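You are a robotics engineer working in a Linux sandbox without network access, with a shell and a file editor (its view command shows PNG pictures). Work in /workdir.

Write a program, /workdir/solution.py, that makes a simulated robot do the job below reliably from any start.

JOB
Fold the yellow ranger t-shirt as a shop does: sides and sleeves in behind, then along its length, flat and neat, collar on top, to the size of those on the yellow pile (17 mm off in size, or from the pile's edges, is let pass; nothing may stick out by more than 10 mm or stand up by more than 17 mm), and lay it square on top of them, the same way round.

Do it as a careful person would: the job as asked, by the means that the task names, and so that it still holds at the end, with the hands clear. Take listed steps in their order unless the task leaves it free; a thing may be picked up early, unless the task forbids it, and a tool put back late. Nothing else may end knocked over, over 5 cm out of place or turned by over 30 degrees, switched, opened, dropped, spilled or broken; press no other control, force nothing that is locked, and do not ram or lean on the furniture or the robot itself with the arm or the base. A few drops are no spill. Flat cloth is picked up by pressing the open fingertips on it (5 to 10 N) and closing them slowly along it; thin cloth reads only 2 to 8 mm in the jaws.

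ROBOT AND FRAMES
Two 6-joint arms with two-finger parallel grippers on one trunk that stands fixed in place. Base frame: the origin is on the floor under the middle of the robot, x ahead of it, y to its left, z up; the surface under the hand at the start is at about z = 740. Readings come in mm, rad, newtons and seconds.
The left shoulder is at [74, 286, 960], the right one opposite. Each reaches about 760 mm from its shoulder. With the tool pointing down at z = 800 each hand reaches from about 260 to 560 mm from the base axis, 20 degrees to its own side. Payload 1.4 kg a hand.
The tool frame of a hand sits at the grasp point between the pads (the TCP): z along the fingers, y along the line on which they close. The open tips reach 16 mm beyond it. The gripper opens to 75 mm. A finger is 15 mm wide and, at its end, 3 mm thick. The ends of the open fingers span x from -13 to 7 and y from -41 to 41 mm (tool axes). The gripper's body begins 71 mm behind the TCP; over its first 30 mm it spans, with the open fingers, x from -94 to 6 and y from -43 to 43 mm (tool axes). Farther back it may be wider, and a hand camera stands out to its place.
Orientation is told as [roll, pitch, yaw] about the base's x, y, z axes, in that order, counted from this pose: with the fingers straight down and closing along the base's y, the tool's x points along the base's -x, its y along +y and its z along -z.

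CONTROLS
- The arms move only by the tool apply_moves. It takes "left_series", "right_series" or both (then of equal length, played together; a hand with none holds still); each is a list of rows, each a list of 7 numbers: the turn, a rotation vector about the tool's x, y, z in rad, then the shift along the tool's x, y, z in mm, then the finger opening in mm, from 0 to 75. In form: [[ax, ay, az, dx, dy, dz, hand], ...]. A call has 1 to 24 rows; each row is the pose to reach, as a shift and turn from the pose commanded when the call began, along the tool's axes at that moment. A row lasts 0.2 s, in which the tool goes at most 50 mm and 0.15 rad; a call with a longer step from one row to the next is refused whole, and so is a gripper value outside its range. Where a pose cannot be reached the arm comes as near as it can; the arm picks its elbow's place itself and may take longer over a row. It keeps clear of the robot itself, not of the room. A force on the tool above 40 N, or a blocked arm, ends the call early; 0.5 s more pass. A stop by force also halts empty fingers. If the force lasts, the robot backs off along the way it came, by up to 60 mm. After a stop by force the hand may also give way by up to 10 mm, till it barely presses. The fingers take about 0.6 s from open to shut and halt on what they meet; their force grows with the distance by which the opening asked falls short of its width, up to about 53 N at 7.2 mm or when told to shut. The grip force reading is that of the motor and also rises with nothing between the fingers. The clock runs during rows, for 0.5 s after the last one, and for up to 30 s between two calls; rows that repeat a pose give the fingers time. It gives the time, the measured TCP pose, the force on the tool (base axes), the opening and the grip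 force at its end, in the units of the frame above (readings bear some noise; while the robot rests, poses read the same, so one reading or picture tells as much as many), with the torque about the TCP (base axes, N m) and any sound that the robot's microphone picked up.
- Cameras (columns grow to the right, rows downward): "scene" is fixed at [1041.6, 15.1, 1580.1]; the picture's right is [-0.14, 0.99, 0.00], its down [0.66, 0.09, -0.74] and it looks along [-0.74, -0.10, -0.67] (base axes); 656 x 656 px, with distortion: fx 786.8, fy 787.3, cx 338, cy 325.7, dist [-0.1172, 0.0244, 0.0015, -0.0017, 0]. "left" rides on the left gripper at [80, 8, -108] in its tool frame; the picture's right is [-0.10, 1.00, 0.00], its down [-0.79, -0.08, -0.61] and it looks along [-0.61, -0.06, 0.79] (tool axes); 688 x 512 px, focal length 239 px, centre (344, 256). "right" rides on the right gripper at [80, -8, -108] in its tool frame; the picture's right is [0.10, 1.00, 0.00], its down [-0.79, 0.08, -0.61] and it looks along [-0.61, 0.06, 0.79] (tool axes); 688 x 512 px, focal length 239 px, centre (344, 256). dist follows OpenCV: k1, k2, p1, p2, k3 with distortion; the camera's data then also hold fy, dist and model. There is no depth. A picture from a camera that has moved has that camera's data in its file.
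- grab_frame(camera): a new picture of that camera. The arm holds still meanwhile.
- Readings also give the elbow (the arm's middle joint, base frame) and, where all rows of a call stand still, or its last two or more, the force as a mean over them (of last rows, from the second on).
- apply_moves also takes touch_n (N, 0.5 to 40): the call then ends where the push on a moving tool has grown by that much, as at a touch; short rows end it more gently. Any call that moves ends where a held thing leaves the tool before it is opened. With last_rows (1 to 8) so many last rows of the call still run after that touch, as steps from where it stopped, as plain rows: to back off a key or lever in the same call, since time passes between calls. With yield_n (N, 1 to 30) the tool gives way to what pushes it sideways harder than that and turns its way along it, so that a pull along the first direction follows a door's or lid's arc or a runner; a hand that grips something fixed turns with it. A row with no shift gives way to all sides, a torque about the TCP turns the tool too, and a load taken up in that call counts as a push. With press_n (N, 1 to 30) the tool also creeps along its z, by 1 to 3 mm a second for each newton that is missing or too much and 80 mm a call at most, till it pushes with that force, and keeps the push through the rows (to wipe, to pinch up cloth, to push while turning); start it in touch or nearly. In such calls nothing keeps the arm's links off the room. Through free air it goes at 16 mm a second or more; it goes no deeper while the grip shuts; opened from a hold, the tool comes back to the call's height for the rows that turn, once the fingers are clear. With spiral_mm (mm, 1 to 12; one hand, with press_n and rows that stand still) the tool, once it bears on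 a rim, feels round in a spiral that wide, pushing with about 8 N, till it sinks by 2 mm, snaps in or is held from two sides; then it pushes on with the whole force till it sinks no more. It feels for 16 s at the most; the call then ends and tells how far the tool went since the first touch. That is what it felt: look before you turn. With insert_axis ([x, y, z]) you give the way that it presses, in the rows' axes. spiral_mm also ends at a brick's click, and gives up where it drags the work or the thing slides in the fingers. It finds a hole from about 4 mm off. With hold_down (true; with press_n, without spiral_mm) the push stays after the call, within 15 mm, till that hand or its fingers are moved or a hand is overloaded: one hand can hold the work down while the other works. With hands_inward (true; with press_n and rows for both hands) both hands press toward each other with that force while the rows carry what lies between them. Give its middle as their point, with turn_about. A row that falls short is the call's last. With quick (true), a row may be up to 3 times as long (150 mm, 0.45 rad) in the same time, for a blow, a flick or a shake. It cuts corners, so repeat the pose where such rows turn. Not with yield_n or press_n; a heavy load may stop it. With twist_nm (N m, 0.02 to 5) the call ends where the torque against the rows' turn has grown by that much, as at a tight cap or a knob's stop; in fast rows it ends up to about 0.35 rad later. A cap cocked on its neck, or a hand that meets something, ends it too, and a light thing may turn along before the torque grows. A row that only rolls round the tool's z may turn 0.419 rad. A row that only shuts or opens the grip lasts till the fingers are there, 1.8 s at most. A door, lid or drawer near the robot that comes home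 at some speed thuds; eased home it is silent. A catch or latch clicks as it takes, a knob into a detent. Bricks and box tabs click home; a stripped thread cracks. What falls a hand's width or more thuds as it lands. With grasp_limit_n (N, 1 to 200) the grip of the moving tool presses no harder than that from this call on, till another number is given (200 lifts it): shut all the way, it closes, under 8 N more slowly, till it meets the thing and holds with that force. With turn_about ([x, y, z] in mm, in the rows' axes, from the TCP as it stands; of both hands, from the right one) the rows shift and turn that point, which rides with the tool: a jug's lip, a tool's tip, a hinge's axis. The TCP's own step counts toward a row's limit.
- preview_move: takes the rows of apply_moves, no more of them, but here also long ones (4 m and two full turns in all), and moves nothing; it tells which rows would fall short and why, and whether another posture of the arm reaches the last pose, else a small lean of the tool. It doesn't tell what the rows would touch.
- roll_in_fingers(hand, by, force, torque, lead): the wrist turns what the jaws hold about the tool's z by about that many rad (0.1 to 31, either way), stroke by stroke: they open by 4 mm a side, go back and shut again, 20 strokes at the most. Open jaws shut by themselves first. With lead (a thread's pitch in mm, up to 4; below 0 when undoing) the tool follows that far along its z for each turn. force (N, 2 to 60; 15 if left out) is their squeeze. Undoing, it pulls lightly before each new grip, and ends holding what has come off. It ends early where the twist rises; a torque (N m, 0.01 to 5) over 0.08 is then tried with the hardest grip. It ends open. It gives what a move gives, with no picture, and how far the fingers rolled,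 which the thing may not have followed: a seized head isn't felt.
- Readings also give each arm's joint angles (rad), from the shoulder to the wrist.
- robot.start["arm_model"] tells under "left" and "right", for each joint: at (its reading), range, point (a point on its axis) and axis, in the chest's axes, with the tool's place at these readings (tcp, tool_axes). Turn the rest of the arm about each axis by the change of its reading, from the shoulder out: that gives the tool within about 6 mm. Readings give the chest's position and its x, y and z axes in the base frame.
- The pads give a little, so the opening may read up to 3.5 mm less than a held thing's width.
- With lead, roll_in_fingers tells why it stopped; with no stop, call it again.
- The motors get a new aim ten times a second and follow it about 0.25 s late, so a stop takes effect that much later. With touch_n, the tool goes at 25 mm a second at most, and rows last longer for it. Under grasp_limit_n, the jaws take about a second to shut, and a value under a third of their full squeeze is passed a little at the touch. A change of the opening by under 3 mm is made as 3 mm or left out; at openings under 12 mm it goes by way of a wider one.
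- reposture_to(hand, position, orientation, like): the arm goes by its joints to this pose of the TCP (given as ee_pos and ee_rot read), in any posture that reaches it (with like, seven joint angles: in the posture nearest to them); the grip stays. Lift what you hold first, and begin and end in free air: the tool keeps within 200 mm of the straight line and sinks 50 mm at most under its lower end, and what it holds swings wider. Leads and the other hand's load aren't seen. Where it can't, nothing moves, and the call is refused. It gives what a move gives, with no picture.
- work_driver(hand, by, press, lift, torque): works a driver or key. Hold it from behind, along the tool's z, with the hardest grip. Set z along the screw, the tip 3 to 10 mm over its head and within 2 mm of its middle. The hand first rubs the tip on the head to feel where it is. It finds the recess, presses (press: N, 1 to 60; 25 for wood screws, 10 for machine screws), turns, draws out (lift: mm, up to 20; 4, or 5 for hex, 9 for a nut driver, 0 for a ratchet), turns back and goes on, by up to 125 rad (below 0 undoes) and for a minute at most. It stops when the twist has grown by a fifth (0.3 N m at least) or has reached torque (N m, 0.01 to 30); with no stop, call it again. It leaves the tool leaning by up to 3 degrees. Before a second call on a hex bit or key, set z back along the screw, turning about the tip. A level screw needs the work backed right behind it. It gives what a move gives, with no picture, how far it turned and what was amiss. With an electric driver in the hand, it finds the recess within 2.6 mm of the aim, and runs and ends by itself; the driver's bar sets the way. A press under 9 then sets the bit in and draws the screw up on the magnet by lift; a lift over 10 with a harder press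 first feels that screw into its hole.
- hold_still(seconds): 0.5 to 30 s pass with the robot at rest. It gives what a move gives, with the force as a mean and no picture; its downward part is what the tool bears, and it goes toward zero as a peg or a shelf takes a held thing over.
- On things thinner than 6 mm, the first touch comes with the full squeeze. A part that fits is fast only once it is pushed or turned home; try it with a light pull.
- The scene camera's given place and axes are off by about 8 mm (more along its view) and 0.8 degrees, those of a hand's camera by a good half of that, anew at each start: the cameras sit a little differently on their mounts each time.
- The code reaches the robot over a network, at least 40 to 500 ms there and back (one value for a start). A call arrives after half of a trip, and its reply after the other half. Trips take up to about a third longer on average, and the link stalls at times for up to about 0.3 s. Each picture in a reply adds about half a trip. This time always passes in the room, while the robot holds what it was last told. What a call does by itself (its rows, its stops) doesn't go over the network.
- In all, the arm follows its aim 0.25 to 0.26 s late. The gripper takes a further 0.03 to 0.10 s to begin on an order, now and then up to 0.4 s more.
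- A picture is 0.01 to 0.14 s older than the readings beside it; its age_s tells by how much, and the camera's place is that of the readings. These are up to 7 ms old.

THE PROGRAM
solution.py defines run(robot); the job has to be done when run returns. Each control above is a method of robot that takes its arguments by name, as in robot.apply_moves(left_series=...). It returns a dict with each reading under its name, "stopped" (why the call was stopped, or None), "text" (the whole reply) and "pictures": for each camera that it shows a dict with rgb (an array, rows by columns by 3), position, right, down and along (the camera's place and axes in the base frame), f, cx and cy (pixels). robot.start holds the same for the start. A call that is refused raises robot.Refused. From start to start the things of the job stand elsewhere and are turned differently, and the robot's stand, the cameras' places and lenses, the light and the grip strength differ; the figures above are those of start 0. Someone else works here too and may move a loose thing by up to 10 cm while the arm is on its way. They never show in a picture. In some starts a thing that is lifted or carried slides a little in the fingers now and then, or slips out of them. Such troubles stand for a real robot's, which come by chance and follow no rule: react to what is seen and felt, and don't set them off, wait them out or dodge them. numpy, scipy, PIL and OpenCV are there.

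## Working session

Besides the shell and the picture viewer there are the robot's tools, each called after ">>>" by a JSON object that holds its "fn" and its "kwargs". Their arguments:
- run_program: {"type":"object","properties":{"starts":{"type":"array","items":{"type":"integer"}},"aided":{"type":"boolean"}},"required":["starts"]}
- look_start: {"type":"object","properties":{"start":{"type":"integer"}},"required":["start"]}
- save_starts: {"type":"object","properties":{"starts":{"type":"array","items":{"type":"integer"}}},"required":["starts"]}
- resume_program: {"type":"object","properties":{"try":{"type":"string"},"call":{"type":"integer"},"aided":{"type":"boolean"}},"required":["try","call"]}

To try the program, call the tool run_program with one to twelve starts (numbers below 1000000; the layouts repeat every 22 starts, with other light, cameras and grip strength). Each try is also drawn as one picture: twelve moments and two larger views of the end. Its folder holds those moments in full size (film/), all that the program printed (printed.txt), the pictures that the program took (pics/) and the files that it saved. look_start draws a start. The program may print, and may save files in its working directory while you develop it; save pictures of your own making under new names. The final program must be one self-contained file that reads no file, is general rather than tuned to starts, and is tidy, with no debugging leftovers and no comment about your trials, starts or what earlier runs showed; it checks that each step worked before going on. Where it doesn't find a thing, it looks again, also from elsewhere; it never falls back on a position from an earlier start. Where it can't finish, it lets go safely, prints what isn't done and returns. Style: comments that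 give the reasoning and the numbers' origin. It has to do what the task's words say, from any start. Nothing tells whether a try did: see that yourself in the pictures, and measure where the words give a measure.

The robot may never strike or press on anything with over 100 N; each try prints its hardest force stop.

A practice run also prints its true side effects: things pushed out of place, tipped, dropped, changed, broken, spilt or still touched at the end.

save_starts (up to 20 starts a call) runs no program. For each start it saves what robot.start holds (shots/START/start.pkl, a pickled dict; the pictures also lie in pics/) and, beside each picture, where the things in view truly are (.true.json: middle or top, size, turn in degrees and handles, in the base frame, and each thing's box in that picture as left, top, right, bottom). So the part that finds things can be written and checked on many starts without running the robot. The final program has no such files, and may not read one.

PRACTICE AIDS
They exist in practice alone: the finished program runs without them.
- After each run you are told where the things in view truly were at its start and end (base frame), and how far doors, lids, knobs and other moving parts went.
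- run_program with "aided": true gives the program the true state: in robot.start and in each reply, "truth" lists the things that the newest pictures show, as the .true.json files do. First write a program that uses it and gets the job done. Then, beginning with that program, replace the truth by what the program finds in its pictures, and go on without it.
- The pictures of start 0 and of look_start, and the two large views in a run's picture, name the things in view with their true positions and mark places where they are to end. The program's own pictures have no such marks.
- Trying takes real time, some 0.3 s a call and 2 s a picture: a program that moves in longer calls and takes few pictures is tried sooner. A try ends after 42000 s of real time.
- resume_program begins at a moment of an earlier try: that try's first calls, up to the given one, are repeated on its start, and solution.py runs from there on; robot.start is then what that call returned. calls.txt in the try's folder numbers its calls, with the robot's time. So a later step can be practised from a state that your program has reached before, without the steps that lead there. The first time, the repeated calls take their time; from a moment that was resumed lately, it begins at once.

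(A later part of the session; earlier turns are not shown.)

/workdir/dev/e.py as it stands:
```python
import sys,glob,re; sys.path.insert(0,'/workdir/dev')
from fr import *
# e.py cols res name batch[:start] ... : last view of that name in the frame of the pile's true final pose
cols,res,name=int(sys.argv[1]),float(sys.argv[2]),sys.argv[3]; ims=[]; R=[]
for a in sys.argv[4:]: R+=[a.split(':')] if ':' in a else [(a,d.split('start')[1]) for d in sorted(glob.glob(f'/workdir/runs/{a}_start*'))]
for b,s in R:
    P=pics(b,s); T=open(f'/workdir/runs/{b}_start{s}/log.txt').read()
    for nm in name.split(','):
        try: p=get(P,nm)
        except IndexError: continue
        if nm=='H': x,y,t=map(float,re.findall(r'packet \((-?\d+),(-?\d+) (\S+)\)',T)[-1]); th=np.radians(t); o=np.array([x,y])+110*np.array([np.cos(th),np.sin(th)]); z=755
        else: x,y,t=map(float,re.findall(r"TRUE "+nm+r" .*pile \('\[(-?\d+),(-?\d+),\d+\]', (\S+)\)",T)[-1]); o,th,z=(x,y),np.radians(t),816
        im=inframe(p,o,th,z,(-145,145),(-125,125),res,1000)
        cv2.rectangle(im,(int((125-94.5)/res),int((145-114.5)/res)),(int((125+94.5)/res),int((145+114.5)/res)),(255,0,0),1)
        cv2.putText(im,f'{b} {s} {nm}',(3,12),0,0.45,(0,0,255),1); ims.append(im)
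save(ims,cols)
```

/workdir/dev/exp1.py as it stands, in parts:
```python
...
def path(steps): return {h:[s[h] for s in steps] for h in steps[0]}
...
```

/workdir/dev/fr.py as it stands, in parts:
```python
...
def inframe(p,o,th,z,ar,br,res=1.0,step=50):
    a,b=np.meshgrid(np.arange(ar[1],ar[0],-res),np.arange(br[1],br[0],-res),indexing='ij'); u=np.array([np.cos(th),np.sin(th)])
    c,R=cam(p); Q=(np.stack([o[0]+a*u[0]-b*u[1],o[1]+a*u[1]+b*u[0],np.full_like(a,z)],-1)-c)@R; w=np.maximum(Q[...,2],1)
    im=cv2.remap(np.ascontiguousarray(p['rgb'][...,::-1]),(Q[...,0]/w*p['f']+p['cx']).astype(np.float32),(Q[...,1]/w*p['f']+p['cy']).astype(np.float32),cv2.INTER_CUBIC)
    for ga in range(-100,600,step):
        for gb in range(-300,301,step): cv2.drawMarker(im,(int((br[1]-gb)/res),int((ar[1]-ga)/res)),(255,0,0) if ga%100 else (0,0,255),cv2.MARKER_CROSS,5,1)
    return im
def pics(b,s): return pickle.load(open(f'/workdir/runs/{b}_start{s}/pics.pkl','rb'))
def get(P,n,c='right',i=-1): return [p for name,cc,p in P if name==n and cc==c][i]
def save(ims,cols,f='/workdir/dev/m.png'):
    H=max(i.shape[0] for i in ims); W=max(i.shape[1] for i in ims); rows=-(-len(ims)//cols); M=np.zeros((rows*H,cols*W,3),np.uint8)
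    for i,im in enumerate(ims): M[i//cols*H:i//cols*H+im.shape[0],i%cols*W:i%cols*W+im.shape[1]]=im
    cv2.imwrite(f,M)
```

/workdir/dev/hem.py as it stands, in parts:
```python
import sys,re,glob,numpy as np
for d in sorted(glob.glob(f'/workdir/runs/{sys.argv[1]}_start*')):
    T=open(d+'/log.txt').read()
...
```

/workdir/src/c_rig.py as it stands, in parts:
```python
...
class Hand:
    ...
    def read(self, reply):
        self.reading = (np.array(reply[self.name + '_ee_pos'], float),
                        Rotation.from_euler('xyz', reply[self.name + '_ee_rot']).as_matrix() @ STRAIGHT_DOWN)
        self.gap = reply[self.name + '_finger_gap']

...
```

>>> {"fn": "run_program", "kwargs": {"starts": [5082,5105,5128,5153,5177,5200,5223,5246,5273,5297,5321,5344], "aided": true}}

```text
start 5082: the program ran to its end; ended at 261 s after 179 calls; force stops 0; side effects: none; picture: runs/042_start5082/film.png
truly, at the start (base frame, mm): yellow ranger t-shirt middle [431.0, -85.0, 742.0], its own corners (two of the hem, then the upper outer ends) [[186.0, 62.0, 742.0], [214.0, -270.0, 742.0], [566.0, -327.0, 743.0], [524.0, 176.0, 743.0]], the middle of its top edge [633.0, -68.0, 742.0], 100% lying open; folded yellow t-shirt middle [354.0, -588.0, 792.0], turned -120.0 degrees; folded yellow t-shirt middle [359.0, -590.0, 771.0], turned -119.0 degrees; folded yellow t-shirt middle [356.0, -583.0, 750.0], turned -122.0 degrees
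truly, at the end (base frame, mm): yellow ranger t-shirt middle [448.0, 40.0, 755.0], its own corners (two of the hem, then the upper outer ends) [[547.0, 80.0, 749.0], [529.0, 10.0, 755.0], [429.0, -44.0, 748.0], [454.0, 104.0, 749.0]], the middle of its top edge [557.0, 34.0, 743.0], 26% lying open

start 5105: the program ran to its end; ended at 66 s after 43 calls; force stops 0; side effects: none; picture: runs/042_start5105/film.png
truly, at the start (base frame, mm): yellow ranger t-shirt middle [494.0, -44.0, 742.0], its own corners (two of the hem, then the upper outer ends) [[234.0, 72.0, 742.0], [301.0, -254.0, 742.0], [657.0, -268.0, 743.0], [555.0, 226.0, 743.0]], the middle of its top edge [693.0, -3.0, 742.0], 100% lying open; folded yellow t-shirt middle [363.0, -487.0, 792.0], turned -61.0 degrees; folded yellow t-shirt middle [372.0, -488.0, 771.0], turned -60.0 degrees; folded yellow t-shirt middle [365.0, -487.0, 750.0], turned -62.0 degrees
truly, at the end (base frame, mm): yellow ranger t-shirt middle [462.0, 20.0, 745.0], its own corners (two of the hem, then the upper outer ends) [[483.0, -212.0, 748.0], [298.0, -181.0, 742.0], [275.0, 177.0, 745.0], [451.0, 133.0, 745.0]], the middle of its top edge [532.0, 202.0, 742.0], 75% lying open
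  return _methods._mean(a, axis=axis, dtype=dtype,
  ret = ret.dtype.type(ret / rcount)
EXC the shirt did not come to lie flat on its face

start 5128: the program ran to its end; ended at 221 s after 179 calls; force stops 0; side effects: none; picture: runs/042_start5128/film.png
truly, at the start (base frame, mm): yellow ranger t-shirt middle [412.0, -39.0, 742.0], its own corners (two of the hem, then the upper outer ends) [[198.0, 150.0, 742.0], [165.0, -182.0, 742.0], [501.0, -301.0, 743.0], [551.0, 201.0, 743.0]], the middle of its top edge [614.0, -59.0, 742.0], 100% lying open; folded yellow t-shirt middle [347.0, -488.0, 792.0], turned -115.0 degrees; folded yellow t-shirt middle [354.0, -491.0, 771.0], turned -114.0 degrees; folded yellow t-shirt middle [351.0, -482.0, 750.0], turned -117.0 degrees
truly, at the end (base frame, mm): yellow ranger t-shirt middle [447.0, 37.0, 754.0], its own corners (two of the hem, then the upper outer ends) [[547.0, 92.0, 742.0], [531.0, 20.0, 748.0], [455.0, 21.0, 748.0], [443.0, 58.0, 752.0]], the middle of its top edge [551.0, 59.0, 743.0], 27% lying open

start 5153: the program ran to its end; ended at 232 s after 179 calls; force stops 0; side effects: none; picture: runs/042_start5153/film.png
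truly, at the start (base frame, mm): yellow ranger t-shirt middle [450.0, -26.0, 742.0], its own corners (two of the hem, then the upper outer ends) [[257.0, 183.0, 742.0], [190.0, -143.0, 742.0], [512.0, -297.0, 743.0], [613.0, 198.0, 743.0]], the middle of its top edge [649.0, -67.0, 742.0], 100% lying open; folded yellow t-shirt middle [331.0, -508.0, 792.0], turned -75.0 degrees; folded yellow t-shirt middle [342.0, -505.0, 771.0], turned -74.0 degrees; folded yellow t-shirt middle [335.0, -499.0, 750.0], turned -77.0 degrees
truly, at the end (base frame, mm): yellow ranger t-shirt middle [446.0, 24.0, 754.0], its own corners (two of the hem, then the upper outer ends) [[541.0, 48.0, 749.0], [527.0, -26.0, 747.0], [484.0, 44.0, 767.0], [477.0, 52.0, 751.0]], the middle of its top edge [559.0, 22.0, 742.0], 28% lying open

start 5177: the program ran to its end; ended at 253 s after 187 calls; force stops 0; side effects: none; picture: runs/042_start5177/film.png
truly, at the start (base frame, mm): yellow ranger t-shirt middle [519.0, -52.0, 742.0], its own corners (two of the hem, then the upper outer ends) [[252.0, 50.0, 742.0], [338.0, -272.0, 742.0], [694.0, -266.0, 743.0], [565.0, 222.0, 743.0]], the middle of its top edge [715.0, 0.0, 742.0], 100% lying open; folded yellow t-shirt middle [412.0, -484.0, 792.0], turned -102.0 degrees; folded yellow t-shirt middle [421.0, -495.0, 771.0], turned -101.0 degrees; folded yellow t-shirt middle [416.0, -487.0, 750.0], turned -103.0 degrees
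truly, at the end (base frame, mm): yellow ranger t-shirt middle [454.0, 58.0, 755.0], its own corners (two of the hem, then the upper outer ends) [[535.0, 114.0, 748.0], [516.0, 48.0, 752.0], [490.0, 71.0, 746.0], [433.0, 59.0, 750.0]], the middle of its top edge [573.0, 65.0, 742.0], 29% lying open

start 5200: the program ran to its end; ended at 225 s after 179 calls; force stops 0; side effects: none; picture: runs/042_start5200/film.png
truly, at the start (base frame, mm): yellow ranger t-shirt middle [492.0, 52.0, 742.0], its own corners (two of the hem, then the upper outer ends) [[241.0, 187.0, 742.0], [284.0, -144.0, 742.0], [639.0, -184.0, 743.0], [573.0, 317.0, 743.0]], the middle of its top edge [693.0, 78.0, 742.0], 100% lying open; folded yellow t-shirt middle [352.0, -470.0, 792.0], turned -85.0 degrees
truly, at the end (base frame, mm): yellow ranger t-shirt middle [463.0, 32.0, 753.0], its own corners (two of the hem, then the upper outer ends) [[550.0, 94.0, 742.0], [540.0, 5.0, 751.0], [507.0, 58.0, 745.0], [502.0, -15.0, 758.0]], the middle of its top edge [577.0, 38.0, 742.0], 28% lying open

start 5223: the program ran to its end; ended at 225 s after 180 calls; force stops 0; side effects: none; picture: runs/042_start5223/film.png
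truly, at the start (base frame, mm): yellow ranger t-shirt middle [489.0, -21.0, 742.0], its own corners (two of the hem, then the upper outer ends) [[314.0, 205.0, 742.0], [220.0, -115.0, 742.0], [527.0, -295.0, 743.0], [671.0, 188.0, 743.0]], the middle of its top edge [683.0, -79.0, 742.0], 100% lying open; folded yellow t-shirt middle [500.0, -496.0, 792.0], turned -112.0 degrees; folded yellow t-shirt middle [507.0, -500.0, 771.0], turned -111.0 degrees; folded yellow t-shirt middle [503.0, -491.0, 750.0], turned -114.0 degrees
truly, at the end (base frame, mm): yellow ranger t-shirt middle [442.0, 31.0, 755.0], its own corners (two of the hem, then the upper outer ends) [[527.0, 58.0, 749.0], [526.0, -23.0, 746.0], [492.0, 62.0, 759.0], [496.0, 14.0, 746.0]], the middle of its top edge [554.0, 23.0, 742.0], 28% lying open

start 5246: the program ran to its end; ended at 263 s after 180 calls; force stops 0; side effects: none; picture: runs/042_start5246/film.png
truly, at the start (base frame, mm): yellow ranger t-shirt middle [539.0, -111.0, 742.0], its own corners (two of the hem, then the upper outer ends) [[341.0, 94.0, 742.0], [282.0, -234.0, 742.0], [607.0, -380.0, 743.0], [697.0, 117.0, 743.0]], the middle of its top edge [739.0, -147.0, 742.0], 100% lying open; folded yellow t-shirt middle [392.0, -473.0, 792.0], turned -105.0 degrees; folded yellow t-shirt middle [400.0, -482.0, 771.0], turned -104.0 degrees; folded yellow t-shirt middle [395.0, -473.0, 750.0], turned -107.0 degrees
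truly, at the end (base frame, mm): yellow ranger t-shirt middle [453.0, 48.0, 753.0], its own corners (two of the hem, then the upper outer ends) [[541.0, 81.0, 747.0], [539.0, 8.0, 747.0], [508.0, 73.0, 758.0], [487.0, 18.0, 747.0]], the middle of its top edge [567.0, 35.0, 742.0], 29% lying open

start 5273: the program ran to its end; ended at 315 s after 192 calls; force stops 0; side effects: none; picture: runs/042_start5273/film.png
truly, at the start (base frame, mm): yellow ranger t-shirt middle [418.0, -136.0, 742.0], its own corners (two of the hem, then the upper outer ends) [[179.0, 20.0, 742.0], [194.0, -313.0, 742.0], [544.0, -383.0, 743.0], [521.0, 121.0, 743.0]], the middle of its top edge [621.0, -127.0, 742.0], 100% lying open; folded yellow t-shirt middle [389.0, -618.0, 792.0], turned -71.0 degrees; folded yellow t-shirt middle [400.0, -617.0, 771.0], turned -70.0 degrees; folded yellow t-shirt middle [393.0, -612.0, 750.0], turned -72.0 degrees
truly, at the end (base frame, mm): yellow ranger t-shirt middle [456.0, 36.0, 754.0], its own corners (two of the hem, then the upper outer ends) [[559.0, 76.0, 752.0], [550.0, -8.0, 750.0], [511.0, 37.0, 746.0], [448.0, 21.0, 751.0]], the middle of its top edge [564.0, 56.0, 746.0], 28% lying open

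start 5297: the program ran to its end; ended at 268 s after 192 calls; force stops 0; side effects: none; picture: runs/042_start5297/film.png
truly, at the start (base frame, mm): yellow ranger t-shirt middle [453.0, 7.0, 742.0], its own corners (two of the hem, then the upper outer ends) [[234.0, 190.0, 742.0], [210.0, -142.0, 742.0], [549.0, -253.0, 743.0], [586.0, 251.0, 743.0]], the middle of its top edge [655.0, -7.0, 742.0], 100% lying open; folded yellow t-shirt middle [420.0, -480.0, 792.0], turned -77.0 degrees; folded yellow t-shirt middle [431.0, -476.0, 771.0], turned -76.0 degrees; folded yellow t-shirt middle [424.0, -470.0, 750.0], turned -78.0 degrees
truly, at the end (base frame, mm): yellow ranger t-shirt middle [435.0, 25.0, 754.0], its own corners (two of the hem, then the upper outer ends) [[537.0, 67.0, 742.0], [518.0, -23.0, 751.0], [468.0, -39.0, 757.0], [418.0, 31.0, 747.0]], the middle of its top edge [546.0, 40.0, 742.0], 27% lying open

start 5321: the program ran to its end; ended at 257 s after 206 calls; force stops 0; side effects: none; picture: runs/042_start5321/film.png
truly, at the start (base frame, mm): yellow ranger t-shirt middle [541.0, -52.0, 742.0], its own corners (two of the hem, then the upper outer ends) [[324.0, 134.0, 742.0], [296.0, -198.0, 742.0], [634.0, -313.0, 743.0], [676.0, 190.0, 743.0]], the middle of its top edge [743.0, -69.0, 742.0], 100% lying open; folded yellow t-shirt middle [500.0, -491.0, 792.0], turned -122.0 degrees; folded yellow t-shirt middle [505.0, -494.0, 771.0], turned -121.0 degrees; folded yellow t-shirt middle [503.0, -487.0, 750.0], turned -123.0 degrees
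truly, at the end (base frame, mm): yellow ranger t-shirt middle [455.0, 44.0, 755.0], its own corners (two of the hem, then the upper outer ends) [[542.0, 51.0, 750.0], [544.0, -2.0, 744.0], [492.0, 73.0, 764.0], [449.0, 94.0, 758.0]], the middle of its top edge [551.0, 30.0, 767.0], 25% lying open

start 5344: the program ran to its end; ended at 358 s after 224 calls; force stops 1, the hardest at 40 N; side effects: none; picture: runs/042_start5344/film.png
truly, at the start (base frame, mm): yellow ranger t-shirt middle [492.0, -115.0, 742.0], its own corners (two of the hem, then the upper outer ends) [[210.0, -67.0, 742.0], [356.0, -366.0, 742.0], [705.0, -292.0, 743.0], [485.0, 162.0, 743.0]], the middle of its top edge [674.0, -27.0, 742.0], 100% lying open; folded yellow t-shirt middle [494.0, -552.0, 792.0], turned -103.0 degrees; folded yellow t-shirt middle [503.0, -563.0, 771.0], turned -102.0 degrees; folded yellow t-shirt middle [498.0, -554.0, 750.0], turned -105.0 degrees
truly, at the end (base frame, mm): yellow ranger t-shirt middle [423.0, 59.0, 762.0], its own corners (two of the hem, then the upper outer ends) [[483.0, 119.0, 742.0], [464.0, 23.0, 750.0], [472.0, 75.0, 759.0], [511.0, 68.0, 743.0]], the middle of its top edge [532.0, 79.0, 746.0], 23% lying open
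```

```bash
cd /workdir; python - <<'E'
import glob,re,collections
R=collections.defaultdict(list)
for d in sorted(glob.glob('runs/042_start*')):
    for i,m in enumerate(re.findall(r'LAB (.) (\d) gap (\S+) (\S+) z \[(\d+), (\d+)\] hemz (\d+)\S* hema (\S+) seen (\S+) off (\S+)',open(d+'/log.txt').read())):
        R[m[1]].append('%s%s%d g%s z%s/%s h%s s%s'%(d[-4:],m[0],i,m[2],m[4][1:],m[5][1:],m[6][1:],m[8].replace('None','-')))
for k in sorted(R): print(k,' | '.join(R[k]))
E
python dev/e.py 6 1.25 H 042 >/dev/null 2>&1; cat > dev/two.py <<'E'
import sys,glob,re; sys.path.insert(0,'/workdir/dev')
from fr import *
ims=[]
for d in sorted(glob.glob(f'/workdir/runs/{sys.argv[1]}_start*')):
    s=d.split('start')[1]; P=pics(sys.argv[1],s); L=re.findall(r'packet \((-?\d+),(-?\d+) (\S+)\)',open(d+'/log.txt').read())
    if not L: continue
    x,y,t=map(float,L[0]); th=np.radians(t); o=np.array([x,y])+110*np.array([np.cos(th),np.sin(th)])
    for nm in 'H','one':
        im=inframe(get(P,nm),o,th,755,(-145,145),(-125,125),1.25,1000); cv2.rectangle(im,(24,24),(176,208),(255,0,0),1); cv2.putText(im,f'{s} {nm}',(3,12),0,0.45,(0,0,255),1); ims.append(im)
save(ims,6)
E
python dev/two.py 042; grep -h "TRUE one" runs/042*/log.txt | sed -E 's/.*top ([0-9]+).*sides (\S+).*/\1 \2/' | tr '\n' ' '
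```

```text
0 5082r2 g3.8 z44/43 h59 s-7 | 5128l1 g2.1 z45/43 h53 s-6 | 5153r0 g2.6 z47/47 h50 s-2 | 5200l3 g6.7 z47/48 h89 s-19 | 5223r2 g6.8 z47/48 h72 s-15 | 5273l1 g4.0 z46/44 h61 s-38 | 5297r0 g4.0 z48/46 h78 s- | 5344l3 g6.5 z49/48 h48 s34
1 5082l3 g8.0 z47/46 h87 s-17 | 5153l1 g5.0 z47/46 h80 s-35 | 5177r0 g4.4 z46/45 h55 s-14 | 5177r4 g7.4 z48/45 h71 s-14 | 5223l3 g5.1 z47/46 h77 s-43 | 5223l5 g6.1 z47/47 h79 s-33 | 5246r2 g6.7 z48/46 h68 s- | 5297l1 g4.7 z47/46 h91 s-43 | 5297r4 g4.7 z49/48 h55 s-13 | 5321r0 g6.2 z46/47 h70 s- | 5344l6 g8.7 z50/47 h57 s39
2 5082r4 g8.6 z46/45 h91 s-16 | 5128r2 g5.1 z49/49 h72 s-24 | 5128l5 g7.3 z47/45 h01 s-33 | 5177l1 g6.7 z45/43 h85 s-39 | 5200r0 g6.1 z47/45 h76 s-22 | 5200r4 g6.4 z47/46 h80 s-24 | 5246l3 g6.4 z44/42 h88 s-32 | 5246l5 g6.4 z46/44 h87 s-29 | 5273r2 g4.0 z48/49 h71 s- | 5273r5 g6.2 z48/48 h89 s- | 5321l1 g7.9 z44/43 h64 s-31 | 5321r4 g6.3 z46/47 h68 s- | 5321l7 g6.6 z45/41 h84 s-24 | 5344r0 g6.6 z45/41 h76 s-40
3 5082r0 g8.4 z46/42 h87 s-24 | 5128l3 g7.3 z47/42 h92 s- | 5153r2 g6.3 z47/44 h82 s-32 | 5153l5 g7.3 z47/44 h98 s-20 | 5200l1 g6.7 z47/45 h93 s-32 | 5223r0 g7.1 z47/46 h72 s- | 5223r4 g8.5 z47/45 h90 s-21 | 5273l3 g6.8 z46/41 h98 s-35 | 5273l6 g6.6 z47/41 h05 s-30 | 5297r2 g7.6 z48/47 h95 s-25 | 5297r5 g6.5 z48/46 h95 s-29 | 5344l1 g6.5 z51/49 h51 s10 | 5344r4 g0.0 z44/34 h50 s- | 5344l7 g8.9 z48/46 h99 s16
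4 5082l1 g7.0 z45/44 h96 s-37 | 5128r4 g6.6 z50/48 h78 s-24 | 5153l3 g5.9 z48/45 h96 s-27 | 5177r2 g6.7 z47/43 h77 s-19 | 5177l5 g8.1 z46/40 h06 s-27 | 5223l1 g6.1 z46/44 h76 s- | 5246r0 g6.1 z47/46 h79 s-32 | 5246r4 g6.4 z47/45 h79 s- | 5297l3 g7.2 z48/44 h91 s-25 | 5297l6 g7.6 z48/45 h02 s-18 | 5321r2 g5.4 z46/44 h77 s-33 | 5321r5 g5.2 z46/45 h74 s-
5 5082l5 g8.4 z44/44 h98 s-3 | 5128r0 g7.2 z48/48 h75 s-29 | 5153r4 g6.9 z46/46 h81 s-19 | 5177l3 g7.0 z42/40 h93 s-31 | 5200r2 g6.1 z46/45 h78 s-23 | 5200l5 g7.0 z47/45 h00 s-29 | 5246l1 g6.4 z43/42 h82 s-41 | 5273r0 g6.0 z47/46 h77 s- | 5273r4 g4.2 z48/46 h51 s- | 5321l3 g7.7 z41/40 h67 s-27 | 5321l6 g6.6 z41/40 h66 s-28 | 5344r2 g7.2 z41/40 h85 s- | 5344r5 g0.0 z41/34 h50 s-
786 [181,184,180,191] 779 [196,172,181,196] 778 [191,196,180,197] 778 [199,188,205,186] 778 [185,198,192,184] 779 [189,199,192,186] 776 [200,203,196,187] 780 [190,199,191,188] 778 [201,172,189,196] 794 [199,169,173,174] 807 [243,151,199,106] 
```

View /workdir/dev/m.png

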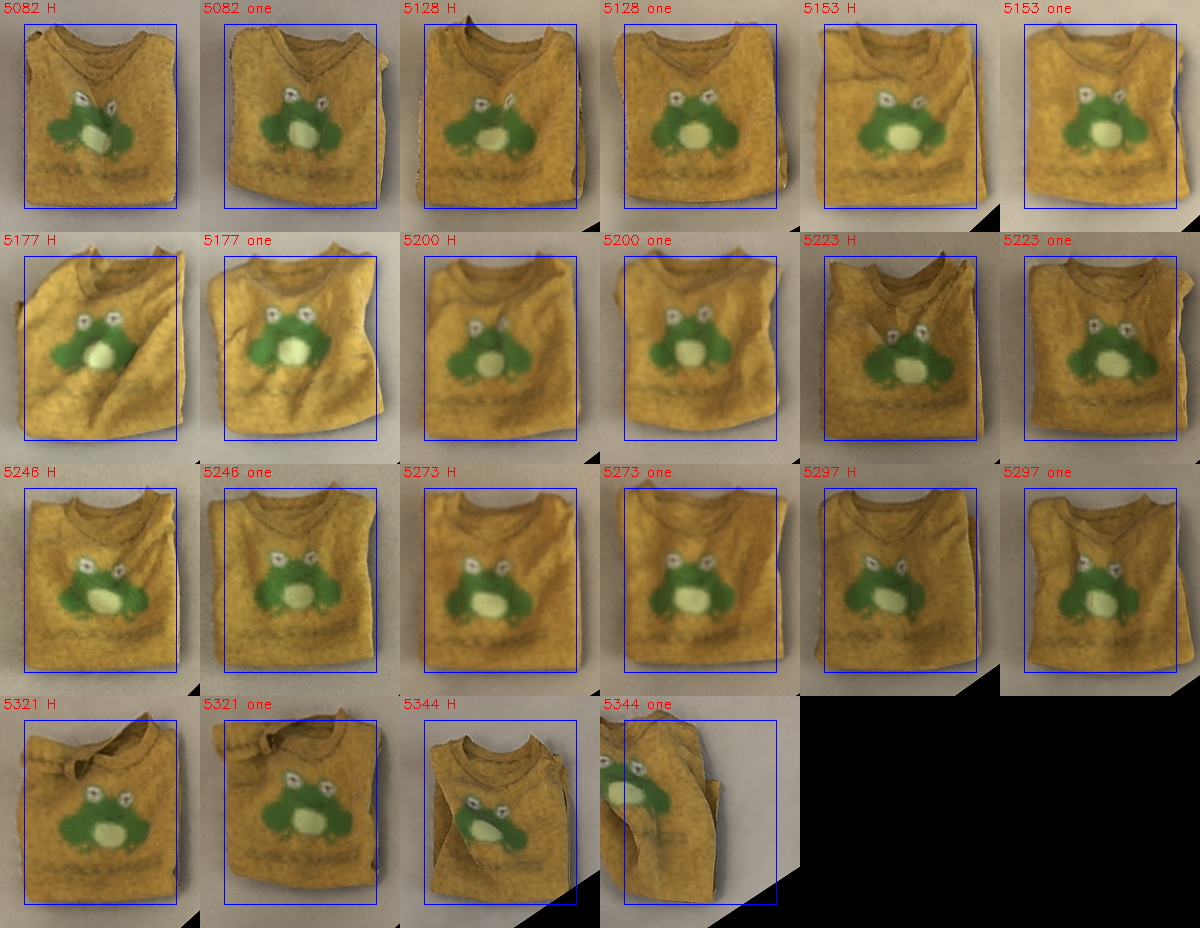

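```bash
cd /workdir && ls && ls src dev && wc -l src/*.py && cat build.sh && cat res.sh
```

```text
build.sh
callno.sh
dev
pics
res.sh
runs
shots
solution.py
src
start0
dev:
S.py
all2_left.png
all2_right.png
all_left.png
all_right.png
all_scene.png
back.py
both.sh
cal.pkl
crop.py
d_job_020.py
dock.py
e.py
exp1.py
exp2.py
exp3.py
exp4.py
exp5.py
exp5a.py
exp6.py
fake.py
far.py
fr.py
glob1.py
glob2.py
glob3.py
gs.py
hem.py
hm.py
hw.py
kin.py
lay.py
ld.py
lg.sh
lib0.py
lib1.py
load.py
m.png
m1.png
m2.png
m3.png
mont.py
ortho.py
plan.py
q.sh
r.py
reach2.py
reach3.py
reach4.py
s.py
sc.py
src_err.py
st.py
stiff.py
sum.sh
t1.py
t2.py
t3.py
t4.py
t5.py
t6.py
t7.py
t8.py
tab.py
tab2.py
tab3.py
tr.sh
two.py
vis.py

src:
a_geom.py
b_vision.py
c_rig.py
d_job.py
d_job_024.py
d_job_026.py
d_job_027.py
d_job_028.py
d_job_032.py
d_job_035.py
d_job_037.py
d_job_038.py
d_job_040.py
d_job_041.py
dev.py
hybrid.py
lab.py
look_test.py
prev_test.py
push_test.py
stiff_test.py
   172 src/a_geom.py
   263 src/b_vision.py
   291 src/c_rig.py
   474 src/d_job.py
   387 src/d_job_024.py
   412 src/d_job_026.py
   458 src/d_job_027.py
   452 src/d_job_028.py
   452 src/d_job_032.py
   458 src/d_job_035.py
   446 src/d_job_037.py
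   447 src/d_job_038.py
   459 src/d_job_040.py
   474 src/d_job_041.py
    82 src/dev.py
    96 src/hybrid.py
    43 src/lab.py
    16 src/look_test.py
    14 src/prev_test.py
   458 src/push_test.py
   454 src/stiff_test.py
  6808 total
# build.sh main.py : development build
cd /workdir; cat src/a_geom.py src/b_vision.py src/c_rig.py src/dev.py "$@" > solution.py
# res.sh 'python VARS dict': build for resuming; variants count from the next run number
cd /workdir; bash build.sh src/d_job.py; echo "VARS=$1; BASE_RUN=$(( 10#$(ls runs | sort | tail -1 | cut -c1-3) + 1 ))" >> solution.py; tail -1 solution.py
```

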